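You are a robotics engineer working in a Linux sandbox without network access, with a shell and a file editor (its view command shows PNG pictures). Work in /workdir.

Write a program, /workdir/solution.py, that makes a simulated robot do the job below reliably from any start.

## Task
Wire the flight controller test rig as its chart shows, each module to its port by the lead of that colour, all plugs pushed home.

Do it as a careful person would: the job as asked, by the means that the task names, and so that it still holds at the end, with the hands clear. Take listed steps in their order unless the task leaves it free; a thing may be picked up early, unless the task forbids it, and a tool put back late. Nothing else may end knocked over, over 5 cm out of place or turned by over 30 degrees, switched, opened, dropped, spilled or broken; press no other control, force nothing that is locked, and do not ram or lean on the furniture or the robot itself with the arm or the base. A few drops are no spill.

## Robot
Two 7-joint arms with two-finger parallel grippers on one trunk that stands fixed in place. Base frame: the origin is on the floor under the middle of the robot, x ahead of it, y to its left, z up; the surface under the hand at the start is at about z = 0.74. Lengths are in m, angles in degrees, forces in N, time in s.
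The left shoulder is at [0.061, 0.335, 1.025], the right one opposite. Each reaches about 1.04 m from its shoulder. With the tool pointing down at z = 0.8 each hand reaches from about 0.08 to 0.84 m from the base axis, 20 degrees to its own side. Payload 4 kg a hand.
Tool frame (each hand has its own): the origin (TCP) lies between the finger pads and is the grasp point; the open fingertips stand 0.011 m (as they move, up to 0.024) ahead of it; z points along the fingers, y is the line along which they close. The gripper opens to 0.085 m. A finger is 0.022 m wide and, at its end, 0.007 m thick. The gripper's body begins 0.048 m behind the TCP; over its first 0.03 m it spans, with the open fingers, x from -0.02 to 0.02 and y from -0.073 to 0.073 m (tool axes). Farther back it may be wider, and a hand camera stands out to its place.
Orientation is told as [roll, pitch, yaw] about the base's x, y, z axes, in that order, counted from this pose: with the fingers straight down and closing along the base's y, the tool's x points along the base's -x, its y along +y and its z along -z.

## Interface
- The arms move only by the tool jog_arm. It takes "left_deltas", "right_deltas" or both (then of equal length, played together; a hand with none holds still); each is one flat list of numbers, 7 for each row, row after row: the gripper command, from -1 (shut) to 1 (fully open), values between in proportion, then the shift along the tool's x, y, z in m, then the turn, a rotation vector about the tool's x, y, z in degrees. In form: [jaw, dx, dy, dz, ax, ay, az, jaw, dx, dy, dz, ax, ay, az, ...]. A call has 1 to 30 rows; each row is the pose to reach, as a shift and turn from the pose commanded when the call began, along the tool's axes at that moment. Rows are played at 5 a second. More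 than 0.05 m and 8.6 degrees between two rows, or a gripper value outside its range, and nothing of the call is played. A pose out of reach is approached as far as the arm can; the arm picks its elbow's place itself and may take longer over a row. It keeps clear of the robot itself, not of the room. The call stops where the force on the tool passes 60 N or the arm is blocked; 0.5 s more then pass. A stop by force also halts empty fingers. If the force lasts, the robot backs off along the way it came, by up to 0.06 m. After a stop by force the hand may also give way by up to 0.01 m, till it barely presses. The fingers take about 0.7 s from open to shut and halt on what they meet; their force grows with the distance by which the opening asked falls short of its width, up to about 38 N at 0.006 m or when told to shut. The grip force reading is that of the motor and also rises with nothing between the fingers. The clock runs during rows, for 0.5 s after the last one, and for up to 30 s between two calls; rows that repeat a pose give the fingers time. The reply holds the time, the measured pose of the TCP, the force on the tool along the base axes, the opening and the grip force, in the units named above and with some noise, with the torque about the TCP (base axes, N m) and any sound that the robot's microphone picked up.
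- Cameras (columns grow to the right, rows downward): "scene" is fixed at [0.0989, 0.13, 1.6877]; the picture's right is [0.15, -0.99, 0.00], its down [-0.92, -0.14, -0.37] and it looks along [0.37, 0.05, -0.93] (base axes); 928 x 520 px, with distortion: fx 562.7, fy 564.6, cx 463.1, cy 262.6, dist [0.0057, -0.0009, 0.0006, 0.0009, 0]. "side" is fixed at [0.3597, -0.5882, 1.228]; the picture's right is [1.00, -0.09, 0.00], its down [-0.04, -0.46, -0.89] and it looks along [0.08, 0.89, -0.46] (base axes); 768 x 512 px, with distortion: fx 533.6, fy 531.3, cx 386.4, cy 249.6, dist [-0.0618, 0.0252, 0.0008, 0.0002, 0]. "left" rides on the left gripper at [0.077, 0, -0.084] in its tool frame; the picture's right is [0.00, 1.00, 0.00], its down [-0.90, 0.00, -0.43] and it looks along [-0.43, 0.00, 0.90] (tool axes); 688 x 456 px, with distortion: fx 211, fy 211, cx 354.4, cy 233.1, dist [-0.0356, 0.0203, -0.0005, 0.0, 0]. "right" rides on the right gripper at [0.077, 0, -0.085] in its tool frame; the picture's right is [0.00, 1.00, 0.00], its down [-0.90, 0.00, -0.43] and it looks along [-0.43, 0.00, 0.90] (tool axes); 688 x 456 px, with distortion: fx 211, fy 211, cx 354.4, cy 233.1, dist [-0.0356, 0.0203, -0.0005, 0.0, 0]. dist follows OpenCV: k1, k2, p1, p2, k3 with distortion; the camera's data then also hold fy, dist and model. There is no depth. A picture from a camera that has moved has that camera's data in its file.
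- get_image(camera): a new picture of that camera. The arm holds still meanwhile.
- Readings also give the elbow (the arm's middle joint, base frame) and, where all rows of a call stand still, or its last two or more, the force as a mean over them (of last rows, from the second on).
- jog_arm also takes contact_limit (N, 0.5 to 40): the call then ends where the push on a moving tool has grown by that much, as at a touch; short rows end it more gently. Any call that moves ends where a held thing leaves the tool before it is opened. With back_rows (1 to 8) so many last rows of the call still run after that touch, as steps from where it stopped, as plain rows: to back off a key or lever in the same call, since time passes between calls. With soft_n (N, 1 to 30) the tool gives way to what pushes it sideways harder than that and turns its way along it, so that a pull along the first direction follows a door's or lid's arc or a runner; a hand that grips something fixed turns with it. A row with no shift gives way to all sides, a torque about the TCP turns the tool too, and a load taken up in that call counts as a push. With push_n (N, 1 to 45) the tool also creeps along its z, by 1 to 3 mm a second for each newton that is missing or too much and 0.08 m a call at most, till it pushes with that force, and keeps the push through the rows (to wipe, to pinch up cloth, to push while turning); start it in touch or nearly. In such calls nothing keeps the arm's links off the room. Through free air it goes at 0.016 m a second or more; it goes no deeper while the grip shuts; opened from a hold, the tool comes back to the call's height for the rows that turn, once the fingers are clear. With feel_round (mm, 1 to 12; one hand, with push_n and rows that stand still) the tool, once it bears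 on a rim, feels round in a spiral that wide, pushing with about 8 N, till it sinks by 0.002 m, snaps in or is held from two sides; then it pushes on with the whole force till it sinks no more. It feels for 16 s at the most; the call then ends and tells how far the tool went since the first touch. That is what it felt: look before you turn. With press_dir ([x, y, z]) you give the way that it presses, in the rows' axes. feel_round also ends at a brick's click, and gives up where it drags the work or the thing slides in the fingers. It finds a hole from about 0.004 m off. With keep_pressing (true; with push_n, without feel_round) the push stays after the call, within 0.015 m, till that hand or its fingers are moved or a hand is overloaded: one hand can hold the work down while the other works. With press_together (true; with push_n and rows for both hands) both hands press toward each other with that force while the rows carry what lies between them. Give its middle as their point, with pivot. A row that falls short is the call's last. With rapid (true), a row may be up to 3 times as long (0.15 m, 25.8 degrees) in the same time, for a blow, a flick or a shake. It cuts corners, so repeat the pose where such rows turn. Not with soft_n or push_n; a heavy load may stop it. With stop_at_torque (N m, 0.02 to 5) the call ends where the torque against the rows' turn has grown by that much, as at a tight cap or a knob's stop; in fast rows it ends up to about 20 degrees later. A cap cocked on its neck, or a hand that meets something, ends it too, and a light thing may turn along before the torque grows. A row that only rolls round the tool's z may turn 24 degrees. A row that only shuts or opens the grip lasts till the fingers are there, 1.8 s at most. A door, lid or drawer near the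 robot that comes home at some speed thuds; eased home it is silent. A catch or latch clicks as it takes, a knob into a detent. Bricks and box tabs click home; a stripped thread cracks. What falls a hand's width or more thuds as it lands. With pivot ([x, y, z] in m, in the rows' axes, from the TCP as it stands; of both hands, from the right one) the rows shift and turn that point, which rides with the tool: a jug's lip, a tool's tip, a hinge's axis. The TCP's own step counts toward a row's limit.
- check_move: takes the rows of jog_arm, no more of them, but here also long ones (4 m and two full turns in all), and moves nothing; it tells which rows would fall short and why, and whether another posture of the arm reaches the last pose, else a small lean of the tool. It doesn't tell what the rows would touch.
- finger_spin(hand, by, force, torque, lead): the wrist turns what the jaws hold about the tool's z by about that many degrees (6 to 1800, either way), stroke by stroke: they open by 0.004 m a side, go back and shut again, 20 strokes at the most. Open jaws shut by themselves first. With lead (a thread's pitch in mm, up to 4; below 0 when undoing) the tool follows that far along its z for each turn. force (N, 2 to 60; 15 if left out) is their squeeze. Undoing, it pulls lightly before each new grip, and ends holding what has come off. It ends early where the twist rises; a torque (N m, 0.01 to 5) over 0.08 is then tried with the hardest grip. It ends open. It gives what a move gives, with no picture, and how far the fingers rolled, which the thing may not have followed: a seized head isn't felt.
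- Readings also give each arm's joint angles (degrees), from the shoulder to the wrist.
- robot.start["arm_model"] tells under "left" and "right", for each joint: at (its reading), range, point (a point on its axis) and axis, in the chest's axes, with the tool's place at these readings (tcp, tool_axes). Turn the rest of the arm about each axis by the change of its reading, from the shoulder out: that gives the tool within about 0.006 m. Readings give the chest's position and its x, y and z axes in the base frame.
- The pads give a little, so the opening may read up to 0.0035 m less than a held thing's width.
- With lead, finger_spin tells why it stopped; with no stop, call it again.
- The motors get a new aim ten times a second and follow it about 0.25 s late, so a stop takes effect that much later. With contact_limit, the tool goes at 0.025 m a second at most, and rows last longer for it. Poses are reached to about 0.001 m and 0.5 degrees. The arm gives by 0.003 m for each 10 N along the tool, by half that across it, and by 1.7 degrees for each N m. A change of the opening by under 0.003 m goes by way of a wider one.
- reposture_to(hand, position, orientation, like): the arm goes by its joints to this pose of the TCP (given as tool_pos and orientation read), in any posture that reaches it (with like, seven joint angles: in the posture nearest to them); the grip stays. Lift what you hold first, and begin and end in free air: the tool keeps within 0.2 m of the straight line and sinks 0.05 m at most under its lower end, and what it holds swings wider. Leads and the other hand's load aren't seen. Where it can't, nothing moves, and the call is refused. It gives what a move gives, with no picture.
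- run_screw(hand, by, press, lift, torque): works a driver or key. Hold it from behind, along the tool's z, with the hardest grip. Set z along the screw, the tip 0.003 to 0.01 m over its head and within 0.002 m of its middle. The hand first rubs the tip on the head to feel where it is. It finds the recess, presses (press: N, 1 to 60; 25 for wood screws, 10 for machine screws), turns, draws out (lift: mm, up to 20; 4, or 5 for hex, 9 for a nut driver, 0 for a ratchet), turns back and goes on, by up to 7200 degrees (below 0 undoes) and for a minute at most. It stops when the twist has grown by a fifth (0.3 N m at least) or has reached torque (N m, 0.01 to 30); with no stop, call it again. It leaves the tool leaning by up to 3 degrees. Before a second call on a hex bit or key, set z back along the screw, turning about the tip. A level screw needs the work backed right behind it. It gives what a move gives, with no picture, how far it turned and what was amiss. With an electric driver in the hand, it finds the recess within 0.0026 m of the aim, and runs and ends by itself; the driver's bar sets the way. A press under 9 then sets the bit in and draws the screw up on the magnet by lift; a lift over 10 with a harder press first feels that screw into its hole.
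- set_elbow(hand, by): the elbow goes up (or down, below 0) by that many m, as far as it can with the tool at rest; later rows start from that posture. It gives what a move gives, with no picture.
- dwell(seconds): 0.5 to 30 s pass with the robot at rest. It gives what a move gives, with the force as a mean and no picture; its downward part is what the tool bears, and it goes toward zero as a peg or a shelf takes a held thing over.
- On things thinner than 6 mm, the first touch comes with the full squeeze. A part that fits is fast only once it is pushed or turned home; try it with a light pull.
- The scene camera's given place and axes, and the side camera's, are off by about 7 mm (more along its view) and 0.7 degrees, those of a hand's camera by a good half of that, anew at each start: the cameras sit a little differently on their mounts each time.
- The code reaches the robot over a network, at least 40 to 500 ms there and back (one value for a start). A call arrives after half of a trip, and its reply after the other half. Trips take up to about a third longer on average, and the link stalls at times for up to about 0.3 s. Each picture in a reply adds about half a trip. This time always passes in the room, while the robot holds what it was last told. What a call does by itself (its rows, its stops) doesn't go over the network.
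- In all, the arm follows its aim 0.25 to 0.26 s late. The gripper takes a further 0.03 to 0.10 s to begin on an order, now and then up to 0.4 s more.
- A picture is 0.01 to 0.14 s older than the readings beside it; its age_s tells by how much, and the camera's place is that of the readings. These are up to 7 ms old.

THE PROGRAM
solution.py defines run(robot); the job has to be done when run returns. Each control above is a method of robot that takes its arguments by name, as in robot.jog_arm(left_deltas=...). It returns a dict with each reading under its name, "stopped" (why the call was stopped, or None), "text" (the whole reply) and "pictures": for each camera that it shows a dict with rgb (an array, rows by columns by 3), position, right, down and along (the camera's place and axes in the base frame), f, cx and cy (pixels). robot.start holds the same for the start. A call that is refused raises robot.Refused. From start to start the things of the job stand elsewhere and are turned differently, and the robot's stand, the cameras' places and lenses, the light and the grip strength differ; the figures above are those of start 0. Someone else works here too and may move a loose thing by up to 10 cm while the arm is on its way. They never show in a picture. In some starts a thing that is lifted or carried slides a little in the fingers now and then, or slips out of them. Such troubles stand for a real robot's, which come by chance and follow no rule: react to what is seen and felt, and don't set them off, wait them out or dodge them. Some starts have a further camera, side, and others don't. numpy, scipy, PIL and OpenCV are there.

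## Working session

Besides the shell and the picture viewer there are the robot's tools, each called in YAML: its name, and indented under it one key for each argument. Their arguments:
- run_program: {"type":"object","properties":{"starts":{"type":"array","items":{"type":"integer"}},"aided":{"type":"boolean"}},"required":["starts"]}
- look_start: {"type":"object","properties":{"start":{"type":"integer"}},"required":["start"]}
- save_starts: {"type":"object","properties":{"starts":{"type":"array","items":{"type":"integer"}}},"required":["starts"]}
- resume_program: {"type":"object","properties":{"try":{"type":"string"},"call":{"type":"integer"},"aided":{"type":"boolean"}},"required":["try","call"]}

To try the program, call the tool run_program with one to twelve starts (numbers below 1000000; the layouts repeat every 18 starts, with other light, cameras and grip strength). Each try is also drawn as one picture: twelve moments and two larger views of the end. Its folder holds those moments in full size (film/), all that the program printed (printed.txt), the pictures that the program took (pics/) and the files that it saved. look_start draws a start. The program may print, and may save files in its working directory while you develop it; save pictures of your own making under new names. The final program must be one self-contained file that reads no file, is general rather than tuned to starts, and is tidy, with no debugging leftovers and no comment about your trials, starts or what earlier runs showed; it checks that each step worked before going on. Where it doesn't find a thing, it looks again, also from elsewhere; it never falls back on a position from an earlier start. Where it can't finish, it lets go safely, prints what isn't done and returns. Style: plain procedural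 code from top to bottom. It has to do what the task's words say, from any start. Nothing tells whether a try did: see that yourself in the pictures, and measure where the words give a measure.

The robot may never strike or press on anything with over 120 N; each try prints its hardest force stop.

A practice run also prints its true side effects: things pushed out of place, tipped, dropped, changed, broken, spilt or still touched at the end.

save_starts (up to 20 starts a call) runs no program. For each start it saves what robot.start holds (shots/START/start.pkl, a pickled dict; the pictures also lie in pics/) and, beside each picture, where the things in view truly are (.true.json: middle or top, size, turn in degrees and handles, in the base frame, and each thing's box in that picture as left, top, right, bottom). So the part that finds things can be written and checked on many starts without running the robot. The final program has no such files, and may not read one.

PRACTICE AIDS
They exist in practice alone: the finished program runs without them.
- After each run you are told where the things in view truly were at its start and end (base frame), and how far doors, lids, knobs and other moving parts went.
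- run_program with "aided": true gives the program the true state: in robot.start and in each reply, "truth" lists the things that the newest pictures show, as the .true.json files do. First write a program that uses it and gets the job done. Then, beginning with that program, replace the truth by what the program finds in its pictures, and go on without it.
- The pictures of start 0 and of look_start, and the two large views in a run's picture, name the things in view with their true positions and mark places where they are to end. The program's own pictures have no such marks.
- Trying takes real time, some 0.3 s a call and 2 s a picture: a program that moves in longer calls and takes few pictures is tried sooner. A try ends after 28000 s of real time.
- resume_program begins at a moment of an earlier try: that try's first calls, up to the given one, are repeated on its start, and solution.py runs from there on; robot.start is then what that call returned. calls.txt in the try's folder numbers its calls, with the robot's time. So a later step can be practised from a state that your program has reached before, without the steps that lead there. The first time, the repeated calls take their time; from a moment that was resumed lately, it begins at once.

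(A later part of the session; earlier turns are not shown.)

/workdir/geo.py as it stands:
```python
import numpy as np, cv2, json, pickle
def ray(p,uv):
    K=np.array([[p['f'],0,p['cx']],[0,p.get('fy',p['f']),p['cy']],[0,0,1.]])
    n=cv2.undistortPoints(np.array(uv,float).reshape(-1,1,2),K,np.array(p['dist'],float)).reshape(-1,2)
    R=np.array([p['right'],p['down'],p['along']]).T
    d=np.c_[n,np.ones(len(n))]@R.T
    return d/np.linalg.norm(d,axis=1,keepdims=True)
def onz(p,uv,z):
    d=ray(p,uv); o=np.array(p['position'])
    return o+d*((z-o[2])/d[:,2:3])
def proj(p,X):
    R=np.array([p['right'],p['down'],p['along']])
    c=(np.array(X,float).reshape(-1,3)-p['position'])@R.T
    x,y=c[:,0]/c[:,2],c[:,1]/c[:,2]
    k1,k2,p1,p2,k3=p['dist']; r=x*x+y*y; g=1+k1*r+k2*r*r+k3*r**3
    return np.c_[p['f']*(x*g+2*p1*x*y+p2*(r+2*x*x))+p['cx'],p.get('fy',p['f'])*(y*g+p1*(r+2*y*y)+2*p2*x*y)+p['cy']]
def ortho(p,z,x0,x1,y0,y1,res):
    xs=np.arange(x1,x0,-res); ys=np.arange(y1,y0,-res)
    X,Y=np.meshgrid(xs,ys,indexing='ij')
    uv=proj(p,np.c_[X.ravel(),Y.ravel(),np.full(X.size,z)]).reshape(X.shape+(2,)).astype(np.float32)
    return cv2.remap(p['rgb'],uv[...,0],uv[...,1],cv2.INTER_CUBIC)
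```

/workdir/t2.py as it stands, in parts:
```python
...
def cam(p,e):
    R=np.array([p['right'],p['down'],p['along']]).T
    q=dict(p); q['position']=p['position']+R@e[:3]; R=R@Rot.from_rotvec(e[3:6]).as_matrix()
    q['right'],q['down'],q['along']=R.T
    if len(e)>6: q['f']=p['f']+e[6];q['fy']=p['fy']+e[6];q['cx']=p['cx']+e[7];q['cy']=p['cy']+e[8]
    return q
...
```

```bash
cd /workdir; cat > kin.py <<'E'
import numpy as np,pickle
from scipy.spatial.transform import Rotation as Rot
from scipy.optimize import least_squares
DOWN=np.diag([-1.,1.,-1.])
def attitude(roll,pitch,yaw): return Rot.from_euler('xyz',[roll,pitch,yaw],degrees=True).as_matrix()@DOWN
def fk(m,q):
    R=np.eye(3); t=np.zeros(3); pts=[]
    for at,p,a,v in zip(m['at'],m['point'],m['axis'],q):
        p=np.array(p); a=np.array(a)/np.linalg.norm(a)
        pts.append(R@p+t)
        Q=Rot.from_rotvec(a*np.radians(v-at)).as_matrix()
        t=t+R@(p-Q@p); R=R@Q
    c=np.array([0,0,1.0249])
    return R@m['tcp']+t+c,R@np.array(m['tool_axes']).T,np.array(pts)+c
def ik(m,p,R,q0,swivel):
    def res(q):
        P,Q,pts=fk(m,q)
        s,e,w=pts[1],pts[3],pts[5]
        u=(w-s)/np.linalg.norm(w-s); side=np.cross([0,0,1],u); side/=np.linalg.norm(side); up=np.cross(u,side)
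        ang=np.degrees(np.arctan2((e-s)@side,(e-s)@up))
        return np.r_[(P-p)*1000,Rot.from_matrix(Q@R.T).as_rotvec(degrees=True)*5,(ang-swivel)*0.1]
    s=least_squares(res,q0)
    return (s.x+180)%360-180,np.linalg.norm(s.fun[:6])
if __name__=='__main__':
    d=pickle.load(open('shots/0/start.pkl','rb'))
    np.set_printoptions(precision=0,suppress=True,linewidth=200)
    for s in range(18):
        e=pickle.load(open(f'shots/{s}/start.pkl','rb')); print(s,e['left_joint angles'],e['right_joint angles'])
    m=d['arm_model']['left']
    for tilt in (0,-15):
      for sw in (-20,-45):
        print('tilt',tilt,'swivel',sw)
        for x in (0.25,0.45,0.62):
            for y in (0.5,0.35,0.15,-0.12):
                q,e=ik(m,[x,y,0.77],attitude(0,tilt,0),[0,30,0,90,180,-60,0],sw)
                print(x,y,q,round(e,1),fk(m,q)[2][3]*1000)
E
python3 kin.py
```

```text
0 [12.9, 9.7, 28.9, 92.5, -4.7, 79.1, -163.4] [46.8, 19.2, 1.8, 73.0, -0.6, 87.7, 135.0]
1 [-21.9, -2.7, -2.1, 97.7, -0.1, 85.0, -160.2] [46.9, 37.5, 1.2, 49.4, -0.8, 93.1, 134.0]
2 [34.1, 9.5, 57.6, 87.0, -8.0, 87.8, -156.6] [42.2, 18.6, -2.7, 84.1, 0.9, 77.2, 135.1]
3 [4.8, 7.1, 36.9, 86.1, -4.3, 88.0, -148.0] [47.3, 22.5, 0.0, 80.5, 0.0, 77.0, 132.7]
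4 [45.6, -15.5, 22.8, 122.9, 6.2, 71.5, 154.5] [44.9, 18.3, 0.1, 71.0, -0.1, 90.6, 135.2]
5 [-27.0, -0.8, 3.1, 101.6, 0.0, 79.2, -149.9] [54.7, 25.9, 6.1, 65.5, -2.7, 88.7, 130.8]
6 [-98.3, -25.0, -70.2, 112.6, -24.1, 77.5, -144.5] [4.7, 27.9, 45.8, 81.6, -20.0, 78.8, -138.4]
7 [9.1, 7.0, 26.7, 85.7, -3.1, 88.0, -162.5] [42.9, 14.7, 1.5, 79.4, -0.4, 85.9, 138.6]
8 [13.0, 9.6, 24.3, 86.4, -4.0, 84.8, -168.6] [44.3, 17.2, 0.6, 72.7, -0.2, 90.0, 136.3]
9 [-108.9, -39.6, -61.8, 111.1, -34.3, 90.3, -126.4] [50.5, 21.8, 4.8, 76.1, -1.8, 82.2, 134.1]
10 [-63.9, -17.1, -34.0, 118.1, -9.7, 76.4, -146.6] [52.2, 26.1, 1.7, 65.8, -0.8, 88.0, 129.3]
11 [-90.1, -22.9, -57.6, 105.3, -19.2, 87.6, -144.5] [40.5, 17.9, -4.6, 81.4, 1.4, 80.8, 134.8]
12 [20.9, 20.9, 63.9, 77.8, -18.7, 92.4, -139.4] [51.7, 22.9, 4.9, 70.6, -1.9, 86.5, 132.9]
13 [-108.7, -39.5, -61.5, 109.8, -34.0, 91.4, -127.1] [51.8, 24.1, 4.4, 77.2, -1.8, 78.8, 132.6]
14 [-6.4, 8.2, 20.6, 83.9, -2.9, 88.3, -153.1] [52.7, 29.1, 0.9, 77.6, -0.4, 73.2, 128.2]
15 [33.0, 23.8, 65.3, 79.2, -21.5, 90.2, -149.8] [40.3, 18.3, -5.0, 83.6, 1.6, 78.2, 134.6]
16 [2.0, 8.2, 36.2, 99.8, -5.1, 73.5, -144.6] [50.7, 27.2, -0.6, 76.4, 0.3, 76.4, 128.7]
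17 [-90.5, -21.9, -58.4, 116.9, -19.3, 75.8, -141.0] [42.8, 19.8, -2.7, 85.5, 0.9, 74.6, 134.5]
tilt 0 swivel -20
0.25 0.5 [-14.  34.  39. 143. 114. -22. 111.] 0.0 [ 289.  392. 1372.]
0.25 0.35 [ 22.  33.  40. 154. -92.  20. -75.] 0.0 [ 277.  250. 1376.]
0.25 0.15 [ 72.  34.  38. 142. 116. -23.  24.] 0.0 [ 142.  106. 1371.]
0.25 -0.12 [ 85.  47.  29.  98. 149. -43. -41.] 0.0 [  92.   23. 1311.]
0.45 0.5 [ -2.  42.  31. 111. 144. -37.  57.] 0.0 [ 345.  348. 1334.]
0.45 0.35 [ 20.  40.  33. 118. 140. -33.  41.] 0.0 [ 319.  242. 1345.]
0.45 0.15 [ 46.  43.  31. 110. 144. -37.   8.] 0.0 [ 265.  129. 1333.]
0.45 -0.12 [ 62.  56.  25.  73. 155. -56. -32.] 0.0 [ 233.   24. 1256.]
0.62 0.5 [ -4.  55.  26.  75. 154. -55.  35.] 0.0 [ 406.  359. 1262.]
0.62 0.35 [ 12.  53.  26.  82. 153. -52.  22.] 0.0 [ 391.  264. 1277.]
0.62 0.15 [ 31.  56.  25.  75. 154. -55.  -0.] 0.0 [ 363.  157. 1261.]
0.62 -0.12 [ 43.  76.  23.  24. 157. -82. -34.] 0.0 [ 364.   56. 1125.]
tilt 0 swivel -45
0.25 0.5 [  4.  48.  69. 143. 105. -46. 125.] 0.0 [ 377.  317. 1301.]
0.25 0.35 [ 39.  47.  72. 155.  97. -44. 106.] 0.0 [ 308.  144. 1310.]
0.25 0.15 [ 89.  48.  69. 142. 106. -47.  38.] 0.0 [  73.   12. 1300.]
0.25 -0.12 [100.  57.  58.  99. 124. -58. -21.] 0.0 [   4.  -22. 1250.]
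0.45 0.5 [ 14.  54.  61. 112. 119. -54.  78.] 0.0 [ 395.  254. 1268.]
0.45 0.35 [ 37.  53.  63. 118. 117. -52.  63.] 0.0 [ 335.  133. 1276.]
0.45 0.15 [ 62.  54.  61. 111. 120. -55.  29.] 0.0 [ 228.   29. 1266.]
0.45 -0.12 [ 73.  64.  53.  73. 129. -67. -17.] 0.0 [ 177.  -31. 1207.]
0.62 0.5 [  8.  63.  53.  76. 129. -66.  50.] 0.0 [ 434.  284. 1212.]
0.62 0.35 [ 25.  61.  54.  82. 128. -64.  39.] 0.0 [ 399.  179. 1223.]
0.62 0.15 [ 43.  63.  53.  75. 129. -66.  15.] 0.0 [ 343.   80. 1211.]
0.62 -0.12 [ 47.  78.  48.  25. 133. -85. -29.] 0.0 [ 347.   34. 1109.]
tilt -15 swivel -20
0.25 0.5 [ -31.   36.   38.  153. -105.   35.  -13.] 0.0 [ 269.  463. 1365.]
0.25 0.35 [ 176.  -46. -138.  171. -133.   55.   -4.] 0.0 [ 366.  335. 1314.]
0.25 0.15 [  85.   36.   38.  151. -139.   13.  -96.] 0.0 [  88.   84. 1365.]
0.25 -0.12 [ 95.  46.  29. 104. 168. -31. -64.] 0.0 [  38.   26. 1315.]
0.45 0.5 [ -5.  40.  34. 125. -79.  28. -76.] 0.0 [ 329.  359. 1347.]
0.45 0.35 [ 22.  38.  35. 133. -94.  22. -85.] 0.0 [ 304.  240. 1356.]
0.45 0.15 [  54.   40.   33.  124.  -62.   15. -150.] 0.0 [ 226.  114. 1346.]
0.45 -0.12 [ 70.  53.  26.  85. 166. -37. -44.] 0.0 [ 179.   16. 1278.]
0.62 0.5 [ -3.  49.  28.  94. 131. -35.  59.] 0.0 [ 381.  352. 1296.]
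0.62 0.35 [ 16.  47.  29. 100. 132. -29.  43.] 0.0 [ 361.  251. 1308.]
0.62 0.15 [ 37.  50.  28.  93. 148. -30.   6.] 0.0 [ 321.  140. 1295.]
0.62 -0.12 [ 52.  65.  23.  54. 166. -53. -36.] 0.0 [ 299.   33. 1202.]
tilt -15 swivel -45
0.25 0.5 [-14.  49.  69. 153.  87. -59. 161.] 0.0 [ 370.  416. 1296.]
0.25 0.35 [  12.   53.   67.  173. -114.   65.  -17.] 0.0 [ 394.  268. 1274.]
0.25 0.15 [ 102.   49.   68.  152. -102.   34. -128.] 0.0 [   0.   13. 1296.]
0.25 -0.12 [111.  57.  58. 104. 130. -43. -33.] 0.0 [ -59.   -5. 1251.]
0.45 0.5 [ 13.  52.  63. 126.  93. -53. 108.] 0.0 [ 391.  265. 1277.]
0.45 0.35 [ 40.  51.  65. 134. -93.  47. -88.] 0.0 [ 321.  126. 1284.]
0.45 0.15 [ 71.  53.  63. 125.  98. -39.  46.] 0.0 [ 177.   13. 1276.]
0.45 -0.12 [ 84.  61.  54.  86. 132. -47. -20.] 0.0 [ 108.  -38. 1223.]
0.62 0.5 [ 12.  59.  56.  95. 107. -53.  73.] 0.0 [ 418.  264. 1237.]
0.62 0.35 [ 31.  58.  57. 101. 106. -48.  60.] 0.0 [ 371.  152. 1246.]
0.62 0.15 [ 52.  59.  56.  94. 116. -45.  28.] 0.0 [ 293.   49. 1235.]
0.62 -0.12 [ 61.  70.  50.  54. 138. -59. -23.] 0.0 [ 260.  -12. 1165.]
```

```bash
cd /workdir; cat >> t2.py <<'E'
U=np.array([0.245,0.195,0.145,0.095,0.057,0.019,-0.019,-0.057,-0.095,-0.145,-0.195,-0.245])
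def res(x):
    P=np.c_[x[6]-U*np.sin(x[9]),x[7]+U*np.cos(x[9]),np.full(12,x[8])]
    r=[proj(cam(d[k]['pictures']['left'],x[:6]),P[i])[0]-uv for k,i,uv in obs]
    return np.r_[np.ravel(r),x[:3]/0.005*0.1,x[3:6]/0.01*0.1]
s=least_squares(res,np.r_[np.zeros(6),0.548,0.15,0.776,0],x_scale='jac',loss='cauchy',f_scale=0.15)
print(np.round(s.x[:3]*1000,2),np.round(np.degrees(s.x[3:6]),2),s.x[6:],np.median(np.abs(s.fun)))
print(np.round(s.fun[:-6].reshape(-1,2).T,2))
e=s.x[:6]; np.save('tmp/e0.npy',s.x)
out=[]
for k,(x,y) in (('b1',(0.421,0.196)),('b0',(0.418,0.326)),('b3',(0.429,0.023)),('b3',(0.416,-0.066))):
    p=cam(d[k]['pictures']['left'],e)
    row=[]
    for z in (0.753,0.7465):
        im=ortho(p,z,x-0.035,x+0.035,y-0.02,y+0.02,0.0001)[...,::-1].copy()
        for i in range(0,700,50): cv2.line(im,(0,i),(20,i),(0,255,255))
        for i in range(0,400,50): cv2.line(im,(i,0),(i,20),(0,255,255))
        cv2.drawMarker(im,(200,350),(0,0,255)); row.append(im[:700,:400])
    out.append(np.vstack(row))
cv2.imwrite('tmp/z.png',np.hstack(out))
E
python3 t2.py | tail -12
```

```text
[[ -8.48  -7.22  -6.    -3.57  -3.05  -2.61  -2.5  -11.74  -9.17  -6.75
    1.72  -2.46  -1.57 -21.92 -10.89  -8.96  -7.22  -1.19 -25.27 -11.26
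   -9.12  -7.06  -0.32 -27.23 -20.88 -11.72  -8.88  -6.48 -26.63 -19.92
   -7.85 -10.24  -7.44  -2.62   0.07   2.84  13.69 -11.68  -8.27  -2.11
   -0.11   1.72   4.09 -29.83 -23.57 -19.41 -16.34 -13.24  -9.1  -22.87
  -17.29 -10.47  -2.92  -1.5 ]
 [  2.04   2.04   2.     1.96   2.1    2.07   2.26   1.26   1.3    1.42
   -1.92   1.83   2.06   0.12   1.22   1.15   1.18   1.82   1.06   2.12
    1.99   1.92   1.97  -0.15   0.71   1.89   1.9    2.03   1.76   2.02
   -1.95   1.95   1.91   1.8    1.78   1.75  -0.8    1.98   1.88   1.72
    1.67   1.63   1.56   1.9    2.27   2.4    2.39   2.15   2.19   0.
    0.94  -0.38   1.84   2.09]]
```

View /workdir/tmp/z.png

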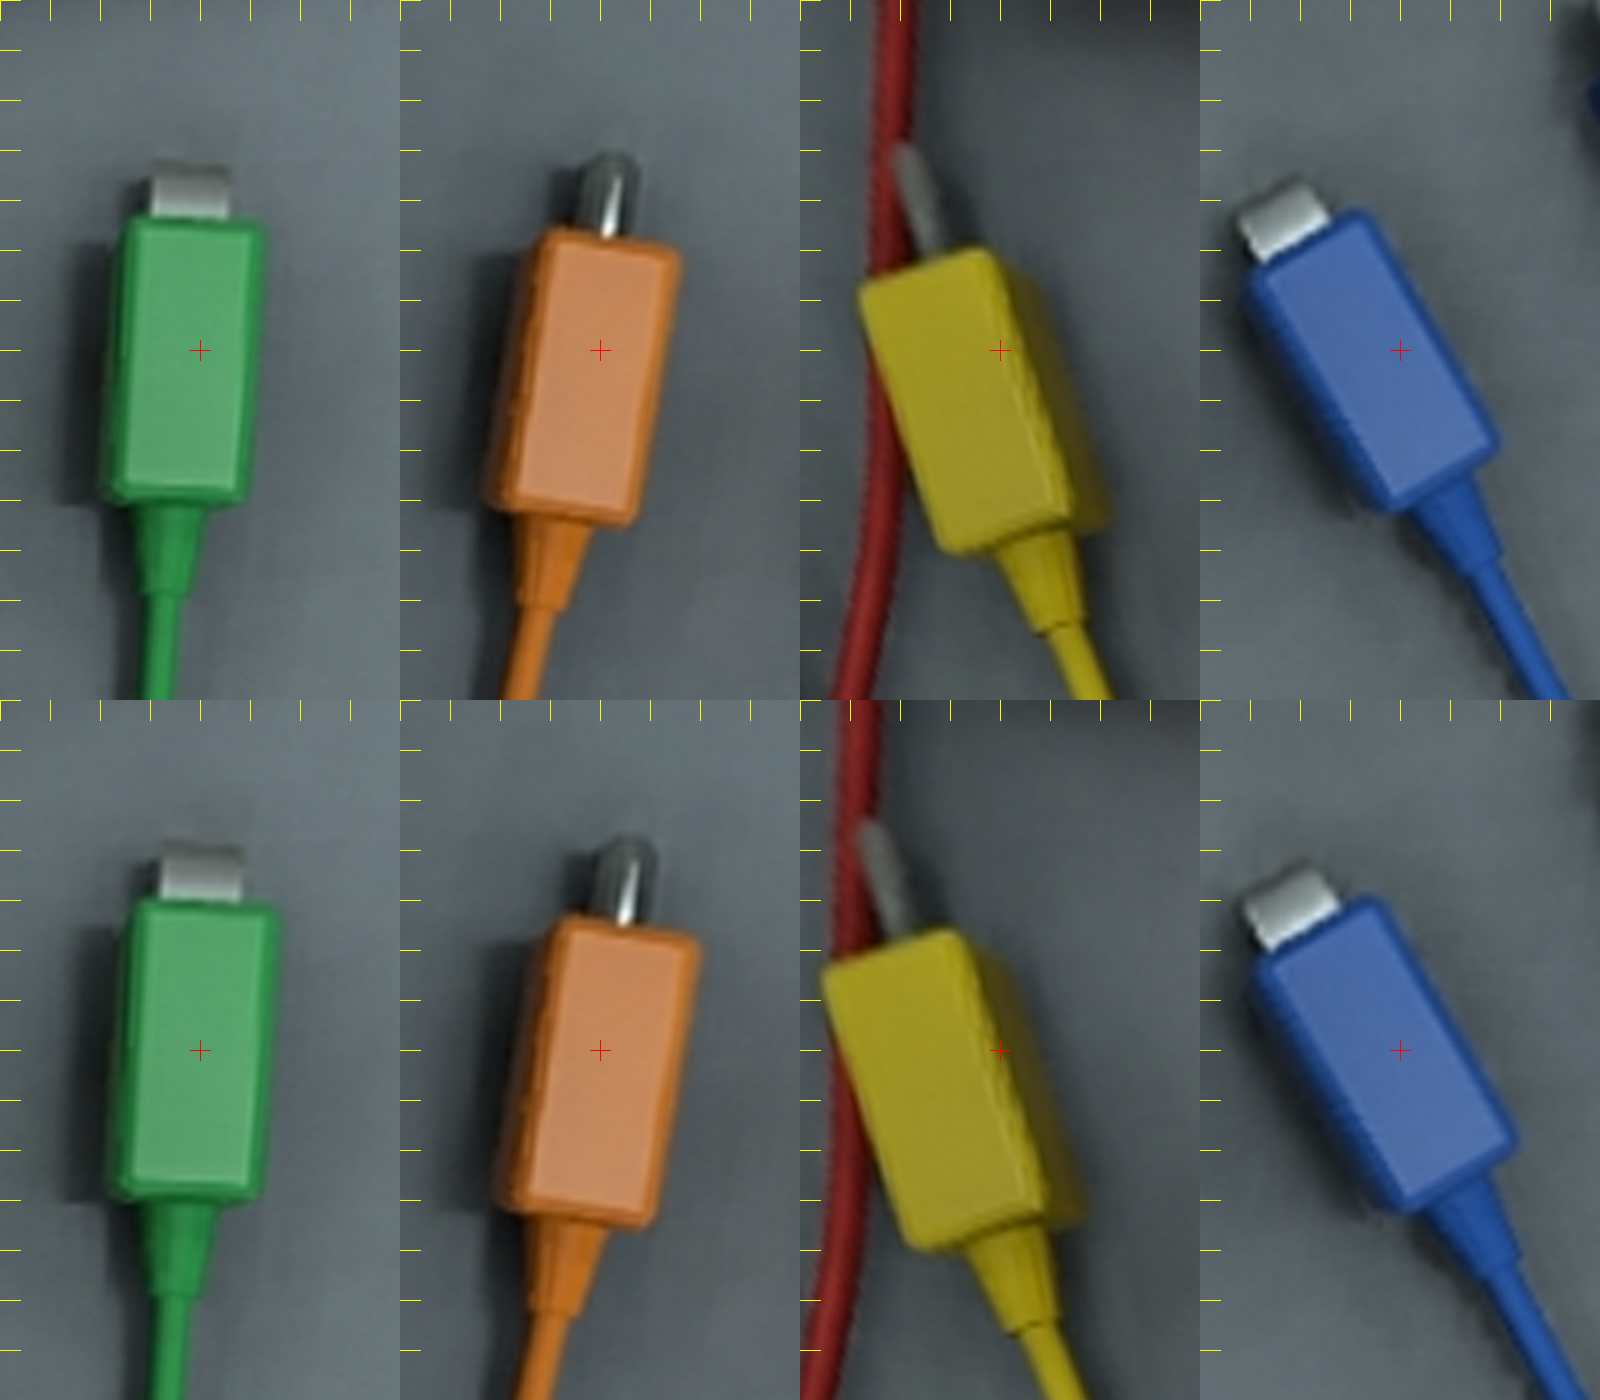

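```bash
cd /workdir; sed -i "s/^s=least_squares(res,np.r_\[np.zeros(6),0.548,0.15,0.776,0\],x_scale='jac',loss='cauchy',f_scale=0.15)/s=least_squares(res,np.r_[np.zeros(6),0.548,0.15,0.776,0],x_scale='jac'); s=least_squares(res,s.x,x_scale='jac',loss='soft_l1',f_scale=0.1); s=least_squares(res,s.x,x_scale='jac',loss='cauchy',f_scale=0.15)/" t2.py; python3 t2.py | tail -12
```

```text
   0.05 -0.32 -0.59 -1.72 -0.15  0.01]]
[-13.27  -0.71   6.13] [-0.21 -0.39  0.18] [0.54753198 0.14358156 0.77616092 0.00079336] 0.08634280087198931
[[ 0.19  0.17  0.17  0.07  0.05  0.09 -0.07 -0.37 -0.34 -0.3   4.88 -0.34
  -0.4   0.18  0.01 -0.03 -0.15  0.09  0.59  0.06  0.16  0.26  1.32 -0.31
   0.01 -0.05  0.19  0.15 -0.08 -0.07  7.74 -0.11  0.02 -0.03 -0.08 -0.06
   7.14  0.03  0.06  0.05  0.06 -0.09 -0.04  0.05 -0.05 -0.04 -0.09 -0.63
  -0.12  0.    0.06 -5.83  0.02  0.08]
 [ 0.01  0.03  0.01 -0.09  0.02 -0.08  0.04 -0.05 -0.03  0.03 -3.58  0.02
   0.1   0.09  0.02 -0.06 -0.07 -0.02  1.22  0.55  0.41  0.3  -0.15  0.07
  -0.15  0.12  0.11  0.18 -0.21 -0.25 -4.24 -0.16 -0.11 -0.1  -0.07 -0.01
  -2.37  0.09  0.11  0.06  0.03  0.04  0.07  0.06  0.06  0.04  0.01 -0.12
   0.04 -0.33 -0.27 -2.18 -0.15 -0.1 ]]
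```

```bash
cd /workdir; python3 -c "
import pickle,cv2,numpy as np
d=pickle.load(open('runs/002_start0/shots.pkl','rb'))
ims=[d[k]['pictures']['side']['rgb'][60:440,250:620,::-1] for k in ['s','s2']]
cv2.imwrite('tmp/z.png',cv2.resize(np.hstack(ims),None,fx=2.4,fy=2.4,interpolation=cv2.INTER_CUBIC))
"
```

```text
(no output)
```

View /workdir/tmp/z.png

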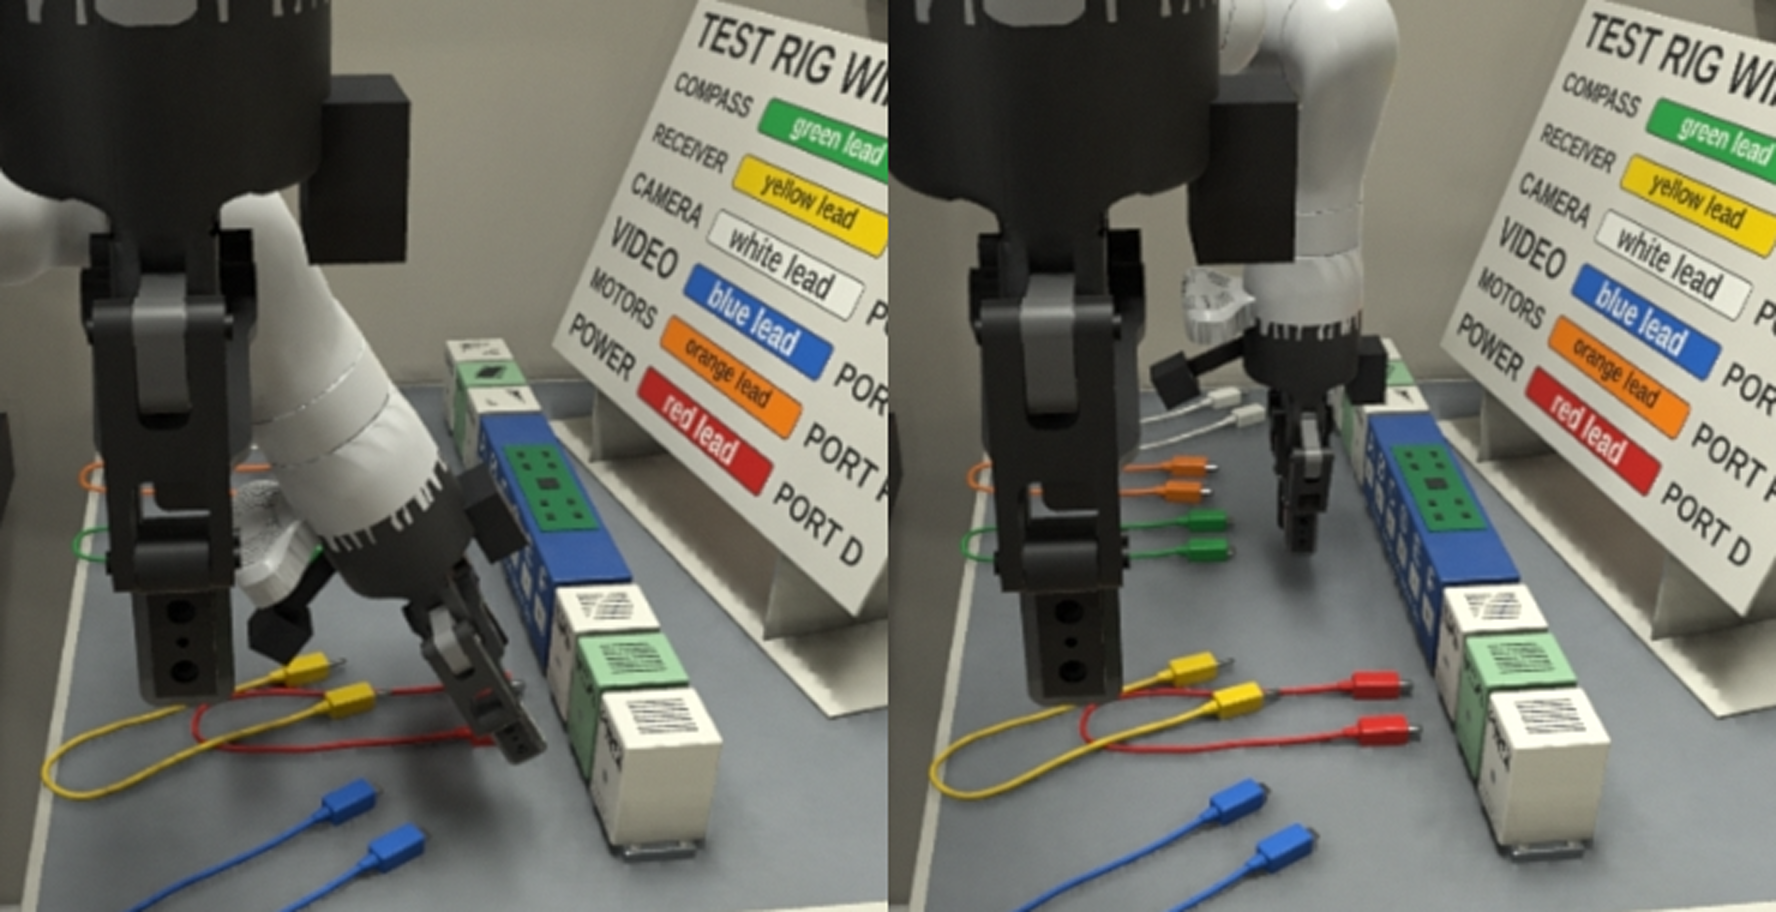

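```bash
cd /workdir; cat > dev_base.py <<'E'
import time, pickle
import numpy as np, cv2
from scipy.spatial.transform import Rotation as Rot
from scipy.optimize import least_squares
DOWN=np.diag([-1.,1.,-1.])
S={'cmd':{}}
def attitude(roll,pitch,yaw): return Rot.from_euler('xyz',[roll,pitch,yaw],degrees=True).as_matrix()@DOWN
def angles(R): return Rot.from_matrix(R@DOWN).as_euler('xyz',degrees=True)
def pose(h,r=None):
    r=r or S['r']; return np.array(r[h+'_tool_pos']),attitude(*r[h+'_orientation'])
def jaw(w): return float(np.clip(2*w/0.085-1,-1,1))
def move(robot,h,p,R,w,step=0.03,hold=0,**kw):
    p0,R0=S['cmd'].get(h) or pose(h)
    d=R0.T@(np.array(p)-p0); a=Rot.from_matrix(R0.T@R).as_rotvec(degrees=True)
    n=int(max(1,np.ceil(np.linalg.norm(d)/step),np.ceil(np.linalg.norm(a)/7)))
    rows=[]
    for i in list(range(1,n+1))+[n]*hold: rows+=[jaw(w),*(d*i/n),*(a*i/n)]
    S['r']=robot.jog_arm(**{h+'_deltas':[float(v) for v in rows]},**kw)
    S['cmd'][h]=None if S['r']['stopped'] else (np.array(p,float),R)
    return S['r']
STD=('clock','left_','right_','chest')
def short(h,tag=''):
    r=S['r']; print(tag,r['clock'],r[h+'_tool_pos'],r[h+'_orientation'],'F',r[h+'_ft_force'],'w',r[h+'_grip_width'],r[h+'_grasp_force'],r[h+'_joint angles'],r['stopped'],[l for l in r['text'].split('\n') if not l.startswith(STD)])
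def shot(robot,c,name):
    r=robot.get_image(camera=c); r['last']={k:v for k,v in S['r'].items() if k!='pictures'}; S.setdefault('shots',{})[name]=r
    pickle.dump(S['shots'],open('shots.pkl','wb'))
    return r
E
sed -n '/^def fk/,/^    return (s.x/p' kin.py >> dev_base.py
cat dev_base.py - > solution.py <<'E'
def run(robot):
    S['r']=robot.start
    m=robot.start['arm_model']['left']
    r=move(robot,'right',[0.35,-0.4,1.1],attitude(0,0,20),0.085); short('right')
    p=[0.40,0.2,1.02]
    q,e=ik(m,p,attitude(0,0,0),[0,30,0,90,150,-60,0],-40); print(q,e)
    t=time.time()
    S['r']=robot.reposture_to(hand='left',position=p,orientation=[0,0,0],like=[float(v) for v in q]); short('left'); print(time.time()-t)
    shot(robot,'left','ov')
    for i,(p,a) in enumerate([([0.48,0.15,0.83],(0,-15,0)),([0.49,0.33,0.81],(0,-15,0)),([0.49,0.33,0.81],(0,-5,30)),([0.49,0.2,0.81],(0,-30,-35)),([0.49,0.10,0.80],(15,0,0)),([0.49,0.05,0.81],(0,-30,35)),([0.49,-0.04,0.81],(0,-15,0)),([0.49,-0.04,0.81],(0,-5,-30))]):
        move(robot,'left',p,attitude(*a),0.085); short('left',str(p))
        S['r']=robot.dwell(seconds=0.5); short('left','   ')
        S['r']=robot.dwell(seconds=0.5); short('left','   ')
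        shot(robot,'left',f'b{i}')
    move(robot,'left',[0.42,0.12,0.80],attitude(0,-15,0),0.014,hold=3); short('left')
    move(robot,'left',[0.42,0.12,0.75],attitude(0,-15,0),0.014,step=0.004,contact_limit=3); short('left')
    S['r']=robot.dwell(seconds=0.5); short('left','   ')
    move(robot,'left',[0.42,0.12,0.85],attitude(0,-15,0),0.014); short('left')
E
```

```text
(no output)
```

run_program:
  starts: [0]
  aided: true

```text
start 0: the program ran to its end; ended at 59 s after 39 calls; force stops 0; side effects: none; picture: runs/003_start0/film.png
truly, at the start (base frame, m): green lead middle [0.319, 0.224, 0.742]; green plug middle [0.423, 0.238, 0.746], turned -94.0 degrees; green plug middle [0.421, 0.196, 0.746], turned -94.0 degrees; yellow lead middle [0.318, 0.0, 0.743]; yellow plug middle [0.404, 0.055, 0.746], turned -73.0 degrees; yellow plug middle [0.429, 0.023, 0.747], turned -72.0 degrees; white lead middle [0.371, 0.393, 0.742]; white plug middle [0.459, 0.457, 0.746], turned -65.0 degrees; white plug middle [0.477, 0.419, 0.746], turned -65.0 degrees; blue lead middle [0.337, -0.135, 0.742]; blue plug middle [0.416, -0.066, 0.746], turned -60.0 degrees; blue plug middle [0.437, -0.102, 0.746], turned -60.0 degrees; orange lead middle [0.311, 0.323, 0.742]; orange plug middle [0.418, 0.326, 0.746], turned -100.0 degrees; orange plug middle [0.41, 0.284, 0.746], turned -100.0 degrees; red lead middle [0.405, 0.012, 0.742]
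truly, at the end (base frame, m): green lead middle [0.319, 0.224, 0.742]; green plug middle [0.423, 0.238, 0.746], turned -94.0 degrees; green plug middle [0.421, 0.196, 0.746], turned -94.0 degrees; yellow lead middle [0.318, 0.0, 0.743]; yellow plug middle [0.404, 0.055, 0.746], turned -73.0 degrees; yellow plug middle [0.429, 0.023, 0.747], turned -72.0 degrees; white lead middle [0.371, 0.393, 0.742]; white plug middle [0.459, 0.457, 0.746], turned -65.0 degrees; white plug middle [0.477, 0.419, 0.746], turned -65.0 degrees; blue lead middle [0.337, -0.135, 0.742]; blue plug middle [0.416, -0.066, 0.746], turned -60.0 degrees; blue plug middle [0.437, -0.102, 0.746], turned -60.0 degrees; orange lead middle [0.311, 0.323, 0.742]; orange plug middle [0.418, 0.326, 0.746], turned -100.0 degrees; orange plug middle [0.41, 0.284, 0.746], turned -100.0 degrees; red lead middle [0.405, 0.012, 0.742]
34.7] F [-0.4, 0.5, -0.2] w 0.0852 0.0 [92.1, 73.5, 82.8, 101.3, 121.9, -54.4, -34.7] None ["left joints allow a turn about the tool's z of: [250.0, -150.0]"]
    42.7 [0.4896, 0.0493, 0.8098] [0.2, -29.9, 34.6] F [0.0, 0.6, -0.2] w 0.0852 0.0 [92.0, 73.4, 82.8, 101.3, 121.9, -54.3, -34.4] None []
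    43.7 [0.4896, 0.0493, 0.8097] [0.2, -29.9, 34.6] F [0.0, -0.2, 0.7] w 0.0852 0.0 [92.0, 73.4, 82.8, 101.3, 121.9, -54.3, -34.4] None []
[0.49, -0.04, 0.81] 45.6 [0.4882, -0.0414, 0.8084] [0.0, -14.7, -0.1] F [0.5, -0.2, -0.5] w 0.0852 0.0 [82.9, 61.6, 69.2, 93.4, 119.0, -55.4, 0.2] None ["left joints allow a turn about the tool's z of: [210.0, -180.0]"]
    46.7 [0.4883, -0.0411, 0.8086] [-0.1, -14.8, 0.0] F [0.1, -0.5, -0.5] w 0.0852 0.0 [82.8, 61.5, 69.2, 93.5, 118.9, -55.3, 0.2] None []
    47.8 [0.4883, -0.0411, 0.8085] [-0.1, -14.8, 0.0] F [-0.3, 0.6, -0.7] w 0.0852 0.0 [82.8, 61.5, 69.2, 93.5, 118.9, -55.3, 0.2] None []
[0.49, -0.04, 0.81] 49.5 [0.4882, -0.04, 0.8088] [-0.1, -4.8, -30.4] F [-0.1, 0.3, -1.0] w 0.0852 0.2 [72.2, 58.1, 60.2, 86.0, 124.5, -63.3, 29.0] None ["left joints allow a turn about the tool's z of: [180.0, -210.0]"]
    50.6 [0.4884, -0.0398, 0.8089] [0.0, -4.8, -30.3] F [0.2, -0.9, 0.0] w 0.0852 0.0 [72.3, 58.1, 60.3, 86.0, 124.5, -63.2, 28.8] None []
    51.7 [0.4884, -0.0398, 0.8089] [0.0, -4.8, -30.3] F [0.9, -0.1, 0.2] w 0.0852 0.1 [72.3, 58.1, 60.3, 86.0, 124.5, -63.2, 28.8] None []
 54.2 [0.4186, 0.1197, 0.7961] [0.1, -14.7, -0.2] F [1.1, 0.2, 0.1] w 0.0141 0.1 [80.7, 49.3, 67.0, 125.5, 107.0, -39.0, 34.0] None ["left joints allow a turn about the tool's z of: [200.0, -210.0]"]
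 56.8 [0.4188, 0.1188, 0.7663] [0.1, -14.6, -0.2] F [-0.7, -0.6, 1.4] w 0.0141 0.1 [77.7, 52.1, 61.8, 126.1, 99.4, -36.3, 39.5] stopped in row 10 (left hand): the force on the tool changed by as much as was asked; the commanded pose now lies on the row's line, as far along as the tool got ["left joints allow a turn about the tool's z of: [200.0, -210.0]", "stopped in row 10 (left hand): the force on the tool changed by as much as was asked; the commanded pose now lies on the row's line, as far along as the tool got"]
    57.9 [0.4199, 0.119, 0.7662] [0.1, -14.7, -0.2] F [0.1, -0.6, -0.2] w 0.0141 0.1 [77.6, 52.1, 61.8, 126.0, 99.4, -36.3, 39.6] None []
 59.1 [0.4206, 0.1203, 0.8495] [-0.1, -14.8, -0.2] F [-0.9, -0.5, -0.3] w 0.0141 0.0 [85.3, 44.1, 75.1, 122.9, 119.4, -43.6, 25.1] None ["left joints allow a turn about the tool's z of: [200.0, -210.0]"]
```

```bash
cd /workdir; cat $(ls -d runs/* | tail -1)/printed.txt
```

```text
 4.8 [0.3476, -0.4018, 1.0971] [0.1, -0.3, 20.1] F [-0.3, -0.1, -0.8] w 0.0851 0.0 [93.1, -35.6, 63.3, 100.7, 31.5, 95.7, 169.0] None ["right joints allow a turn about the tool's z of: [360.0, -30.0]"]
[ 82.04031582  28.50404924  90.60346714 102.66321796 150.92666811
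 -79.17205758  14.61987769] 8.953030012405643e-13
 16.2 [0.3997, 0.2002, 1.0202] [0.0, -0.2, 0.2] F [-0.4, -0.3, -0.4] w 0.0852 0.1 [82.2, 27.1, 89.3, 102.8, 152.2, -78.1, 12.9] None []
10.6780846118927
[0.48, 0.15, 0.83] 18.6 [0.4789, 0.1511, 0.831] [0.0, -14.6, 0.1] F [0.0, 0.4, -0.1] w 0.0852 0.0 [69.9, 44.4, 64.9, 117.6, 118.9, -40.5, 30.2] None ["left joints allow a turn about the tool's z of: [190.0, -220.0]"]
    19.7 [0.4788, 0.1508, 0.8311] [-0.1, -14.7, 0.0] F [0.5, 0.6, -0.3] w 0.0852 0.1 [69.9, 44.4, 64.9, 117.6, 118.9, -40.5, 30.2] None []
    20.8 [0.4787, 0.1509, 0.8311] [-0.1, -14.6, 0.0] F [-0.2, -0.6, 0.7] w 0.0852 0.1 [69.9, 44.4, 64.9, 117.6, 118.9, -40.5, 30.2] None []
[0.49, 0.33, 0.81] 22.9 [0.4892, 0.3316, 0.811] [-0.2, -14.7, 0.0] F [0.9, -0.1, 0.0] w 0.0852 0.3 [39.0, 40.7, 57.5, 124.6, 107.6, -37.1, 69.2] None ["left joints allow a turn about the tool's z of: [170.0, -250.0]"]
    23.9 [0.489, 0.3312, 0.8109] [0.0, -14.6, 0.0] F [-1.0, -0.3, 0.5] w 0.0852 0.0 [39.3, 40.8, 57.6, 124.6, 107.7, -37.0, 69.0] None []
    25.0 [0.4891, 0.3312, 0.811] [0.0, -14.6, 0.0] F [-0.3, 0.5, 0.4] w 0.0852 0.0 [39.3, 40.8, 57.6, 124.6, 107.7, -37.0, 69.0] None []
[0.49, 0.33, 0.81] 26.7 [0.489, 0.329, 0.8096] [0.3, -4.9, 29.7] F [0.1, 0.3, -0.5] w 0.0852 0.0 [44.2, 50.6, 67.8, 113.9, 121.0, -53.7, 23.4] None ["left joints allow a turn about the tool's z of: [200.0, -210.0]"]
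    28.0 [0.4895, 0.3294, 0.8094] [0.2, -4.9, 29.8] F [0.1, -0.6, 0.4] w 0.0852 0.1 [44.1, 50.5, 67.7, 114.0, 120.8, -53.6, 23.6] None []
    29.1 [0.4895, 0.3295, 0.8093] [0.2, -4.9, 29.8] F [-0.5, 0.3, 0.0] w 0.0852 0.0 [44.1, 50.5, 67.7, 114.0, 120.8, -53.6, 23.6] None []
[0.49, 0.2, 0.81] 32.0 [0.4905, 0.1995, 0.8094] [-0.1, -29.8, -35.2] F [0.1, -0.2, -0.2] w 0.0852 0.0 [40.8, 39.1, 46.3, 133.5, 72.3, -42.2, 128.3] None ["left joints allow a turn about the tool's z of: [50.0, -360.0]"]
    33.1 [0.4903, 0.1995, 0.8095] [-0.2, -29.8, -35.1] F [0.5, -0.4, 0.2] w 0.0852 0.0 [40.8, 39.1, 46.3, 133.5, 72.4, -42.2, 128.2] None []
    34.2 [0.4903, 0.1995, 0.8095] [-0.2, -29.8, -35.1] F [1.1, 0.6, -0.2] w 0.0852 0.0 [40.8, 39.1, 46.3, 133.5, 72.4, -42.2, 128.2] None []
[0.49, 0.1, 0.8] 37.3 [0.4892, 0.1007, 0.7991] [15.0, -0.1, -0.1] F [-1.1, -0.2, 0.0] w 0.0852 0.2 [70.7, 64.4, 69.5, 89.5, 133.1, -69.9, 4.6] None ["left joints allow a turn about the tool's z of: [200.0, -190.0]"]
    38.4 [0.4893, 0.1005, 0.7991] [14.8, 0.0, -0.2] F [-0.7, 0.4, 0.4] w 0.0852 0.1 [70.5, 64.2, 69.4, 89.6, 132.9, -69.8, 4.9] None []
    39.5 [0.4893, 0.1006, 0.7991] [14.8, 0.0, -0.2] F [-0.5, 0.2, -0.2] w 0.0852 0.1 [70.5, 64.2, 69.4, 89.6, 132.9, -69.8, 4.9] None []
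[0.49, 0.05, 0.81] 41.6 [0.4891, 0.0491, 0.8096] [0.2, -29.9, 34.7] F [-0.4, 0.5, -0.2] w 0.0852 0.0 [92.1, 73.5, 82.8, 101.3, 121.9, -54.4, -34.7] None ["left joints allow a turn about the tool's z of: [250.0, -150.0]"]
    42.7 [0.4896, 0.0493, 0.8098] [0.2, -29.9, 34.6] F [0.0, 0.6, -0.2] w 0.0852 0.0 [92.0, 73.4, 82.8, 101.3, 121.9, -54.3, -34.4] None []
    43.7 [0.4896, 0.0493, 0.8097] [0.2, -29.9, 34.6] F [0.0, -0.2, 0.7] w 0.0852 0.0 [92.0, 73.4, 82.8, 101.3, 121.9, -54.3, -34.4] None []
[0.49, -0.04, 0.81] 45.6 [0.4882, -0.0414, 0.8084] [0.0, -14.7, -0.1] F [0.5, -0.2, -0.5] w 0.0852 0.0 [82.9, 61.6, 69.2, 93.4, 119.0, -55.4, 0.2] None ["left joints allow a turn about the tool's z of: [210.0, -180.0]"]
    46.7 [0.4883, -0.0411, 0.8086] [-0.1, -14.8, 0.0] F [0.1, -0.5, -0.5] w 0.0852 0.0 [82.8, 61.5, 69.2, 93.5, 118.9, -55.3, 0.2] None []
    47.8 [0.4883, -0.0411, 0.8085] [-0.1, -14.8, 0.0] F [-0.3, 0.6, -0.7] w 0.0852 0.0 [82.8, 61.5, 69.2, 93.5, 118.9, -55.3, 0.2] None []
[0.49, -0.04, 0.81] 49.5 [0.4882, -0.04, 0.8088] [-0.1, -4.8, -30.4] F [-0.1, 0.3, -1.0] w 0.0852 0.2 [72.2, 58.1, 60.2, 86.0, 124.5, -63.3, 29.0] None ["left joints allow a turn about the tool's z of: [180.0, -210.0]"]
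    50.6 [0.4884, -0.0398, 0.8089] [0.0, -4.8, -30.3] F [0.2, -0.9, 0.0] w 0.0852 0.0 [72.3, 58.1, 60.3, 86.0, 124.5, -63.2, 28.8] None []
    51.7 [0.4884, -0.0398, 0.8089] [0.0, -4.8, -30.3] F [0.9, -0.1, 0.2] w 0.0852 0.1 [72.3, 58.1, 60.3, 86.0, 124.5, -63.2, 28.8] None []
 54.2 [0.4186, 0.1197, 0.7961] [0.1, -14.7, -0.2] F [1.1, 0.2, 0.1] w 0.0141 0.1 [80.7, 49.3, 67.0, 125.5, 107.0, -39.0, 34.0] None ["left joints allow a turn about the tool's z of: [200.0, -210.0]"]
 56.8 [0.4188, 0.1188, 0.7663] [0.1, -14.6, -0.2] F [-0.7, -0.6, 1.4] w 0.0141 0.1 [77.7, 52.1, 61.8, 126.1, 99.4, -36.3, 39.5] stopped in row 10 (left hand): the force on the tool changed by as much as was asked; the commanded pose now lies on the row's line, as far along as the tool got ["left joints allow a turn about the tool's z of: [200.0, -210.0]", "stopped in row 10 (left hand): the force on the tool changed by as much as was asked; the commanded pose now lies on the row's line, as far along as the tool got"]
    57.9 [0.4199, 0.119, 0.7662] [0.1, -14.7, -0.2] F [0.1, -0.6, -0.2] w 0.0141 0.1 [77.6, 52.1, 61.8, 126.0, 99.4, -36.3, 39.6] None []
 59.1 [0.4206, 0.1203, 0.8495] [-0.1, -14.8, -0.2] F [-0.9, -0.5, -0.3] w 0.0141 0.0 [85.3, 44.1, 75.1, 122.9, 119.4, -43.6, 25.1] None ["left joints allow a turn about the tool's z of: [200.0, -210.0]"]
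```

```bash
cd /workdir; python3 -c "
import pickle,cv2,numpy as np
d=pickle.load(open('runs/003_start0/shots.pkl','rb'))
ims=[list(d[k]['pictures'].values())[0]['rgb'][...,::-1] for k in d]
cv2.imwrite('tmp/z.png',np.vstack([np.hstack(ims[i:i+3]) for i in (0,3,6)]))
"
```

```text
(no output)
```

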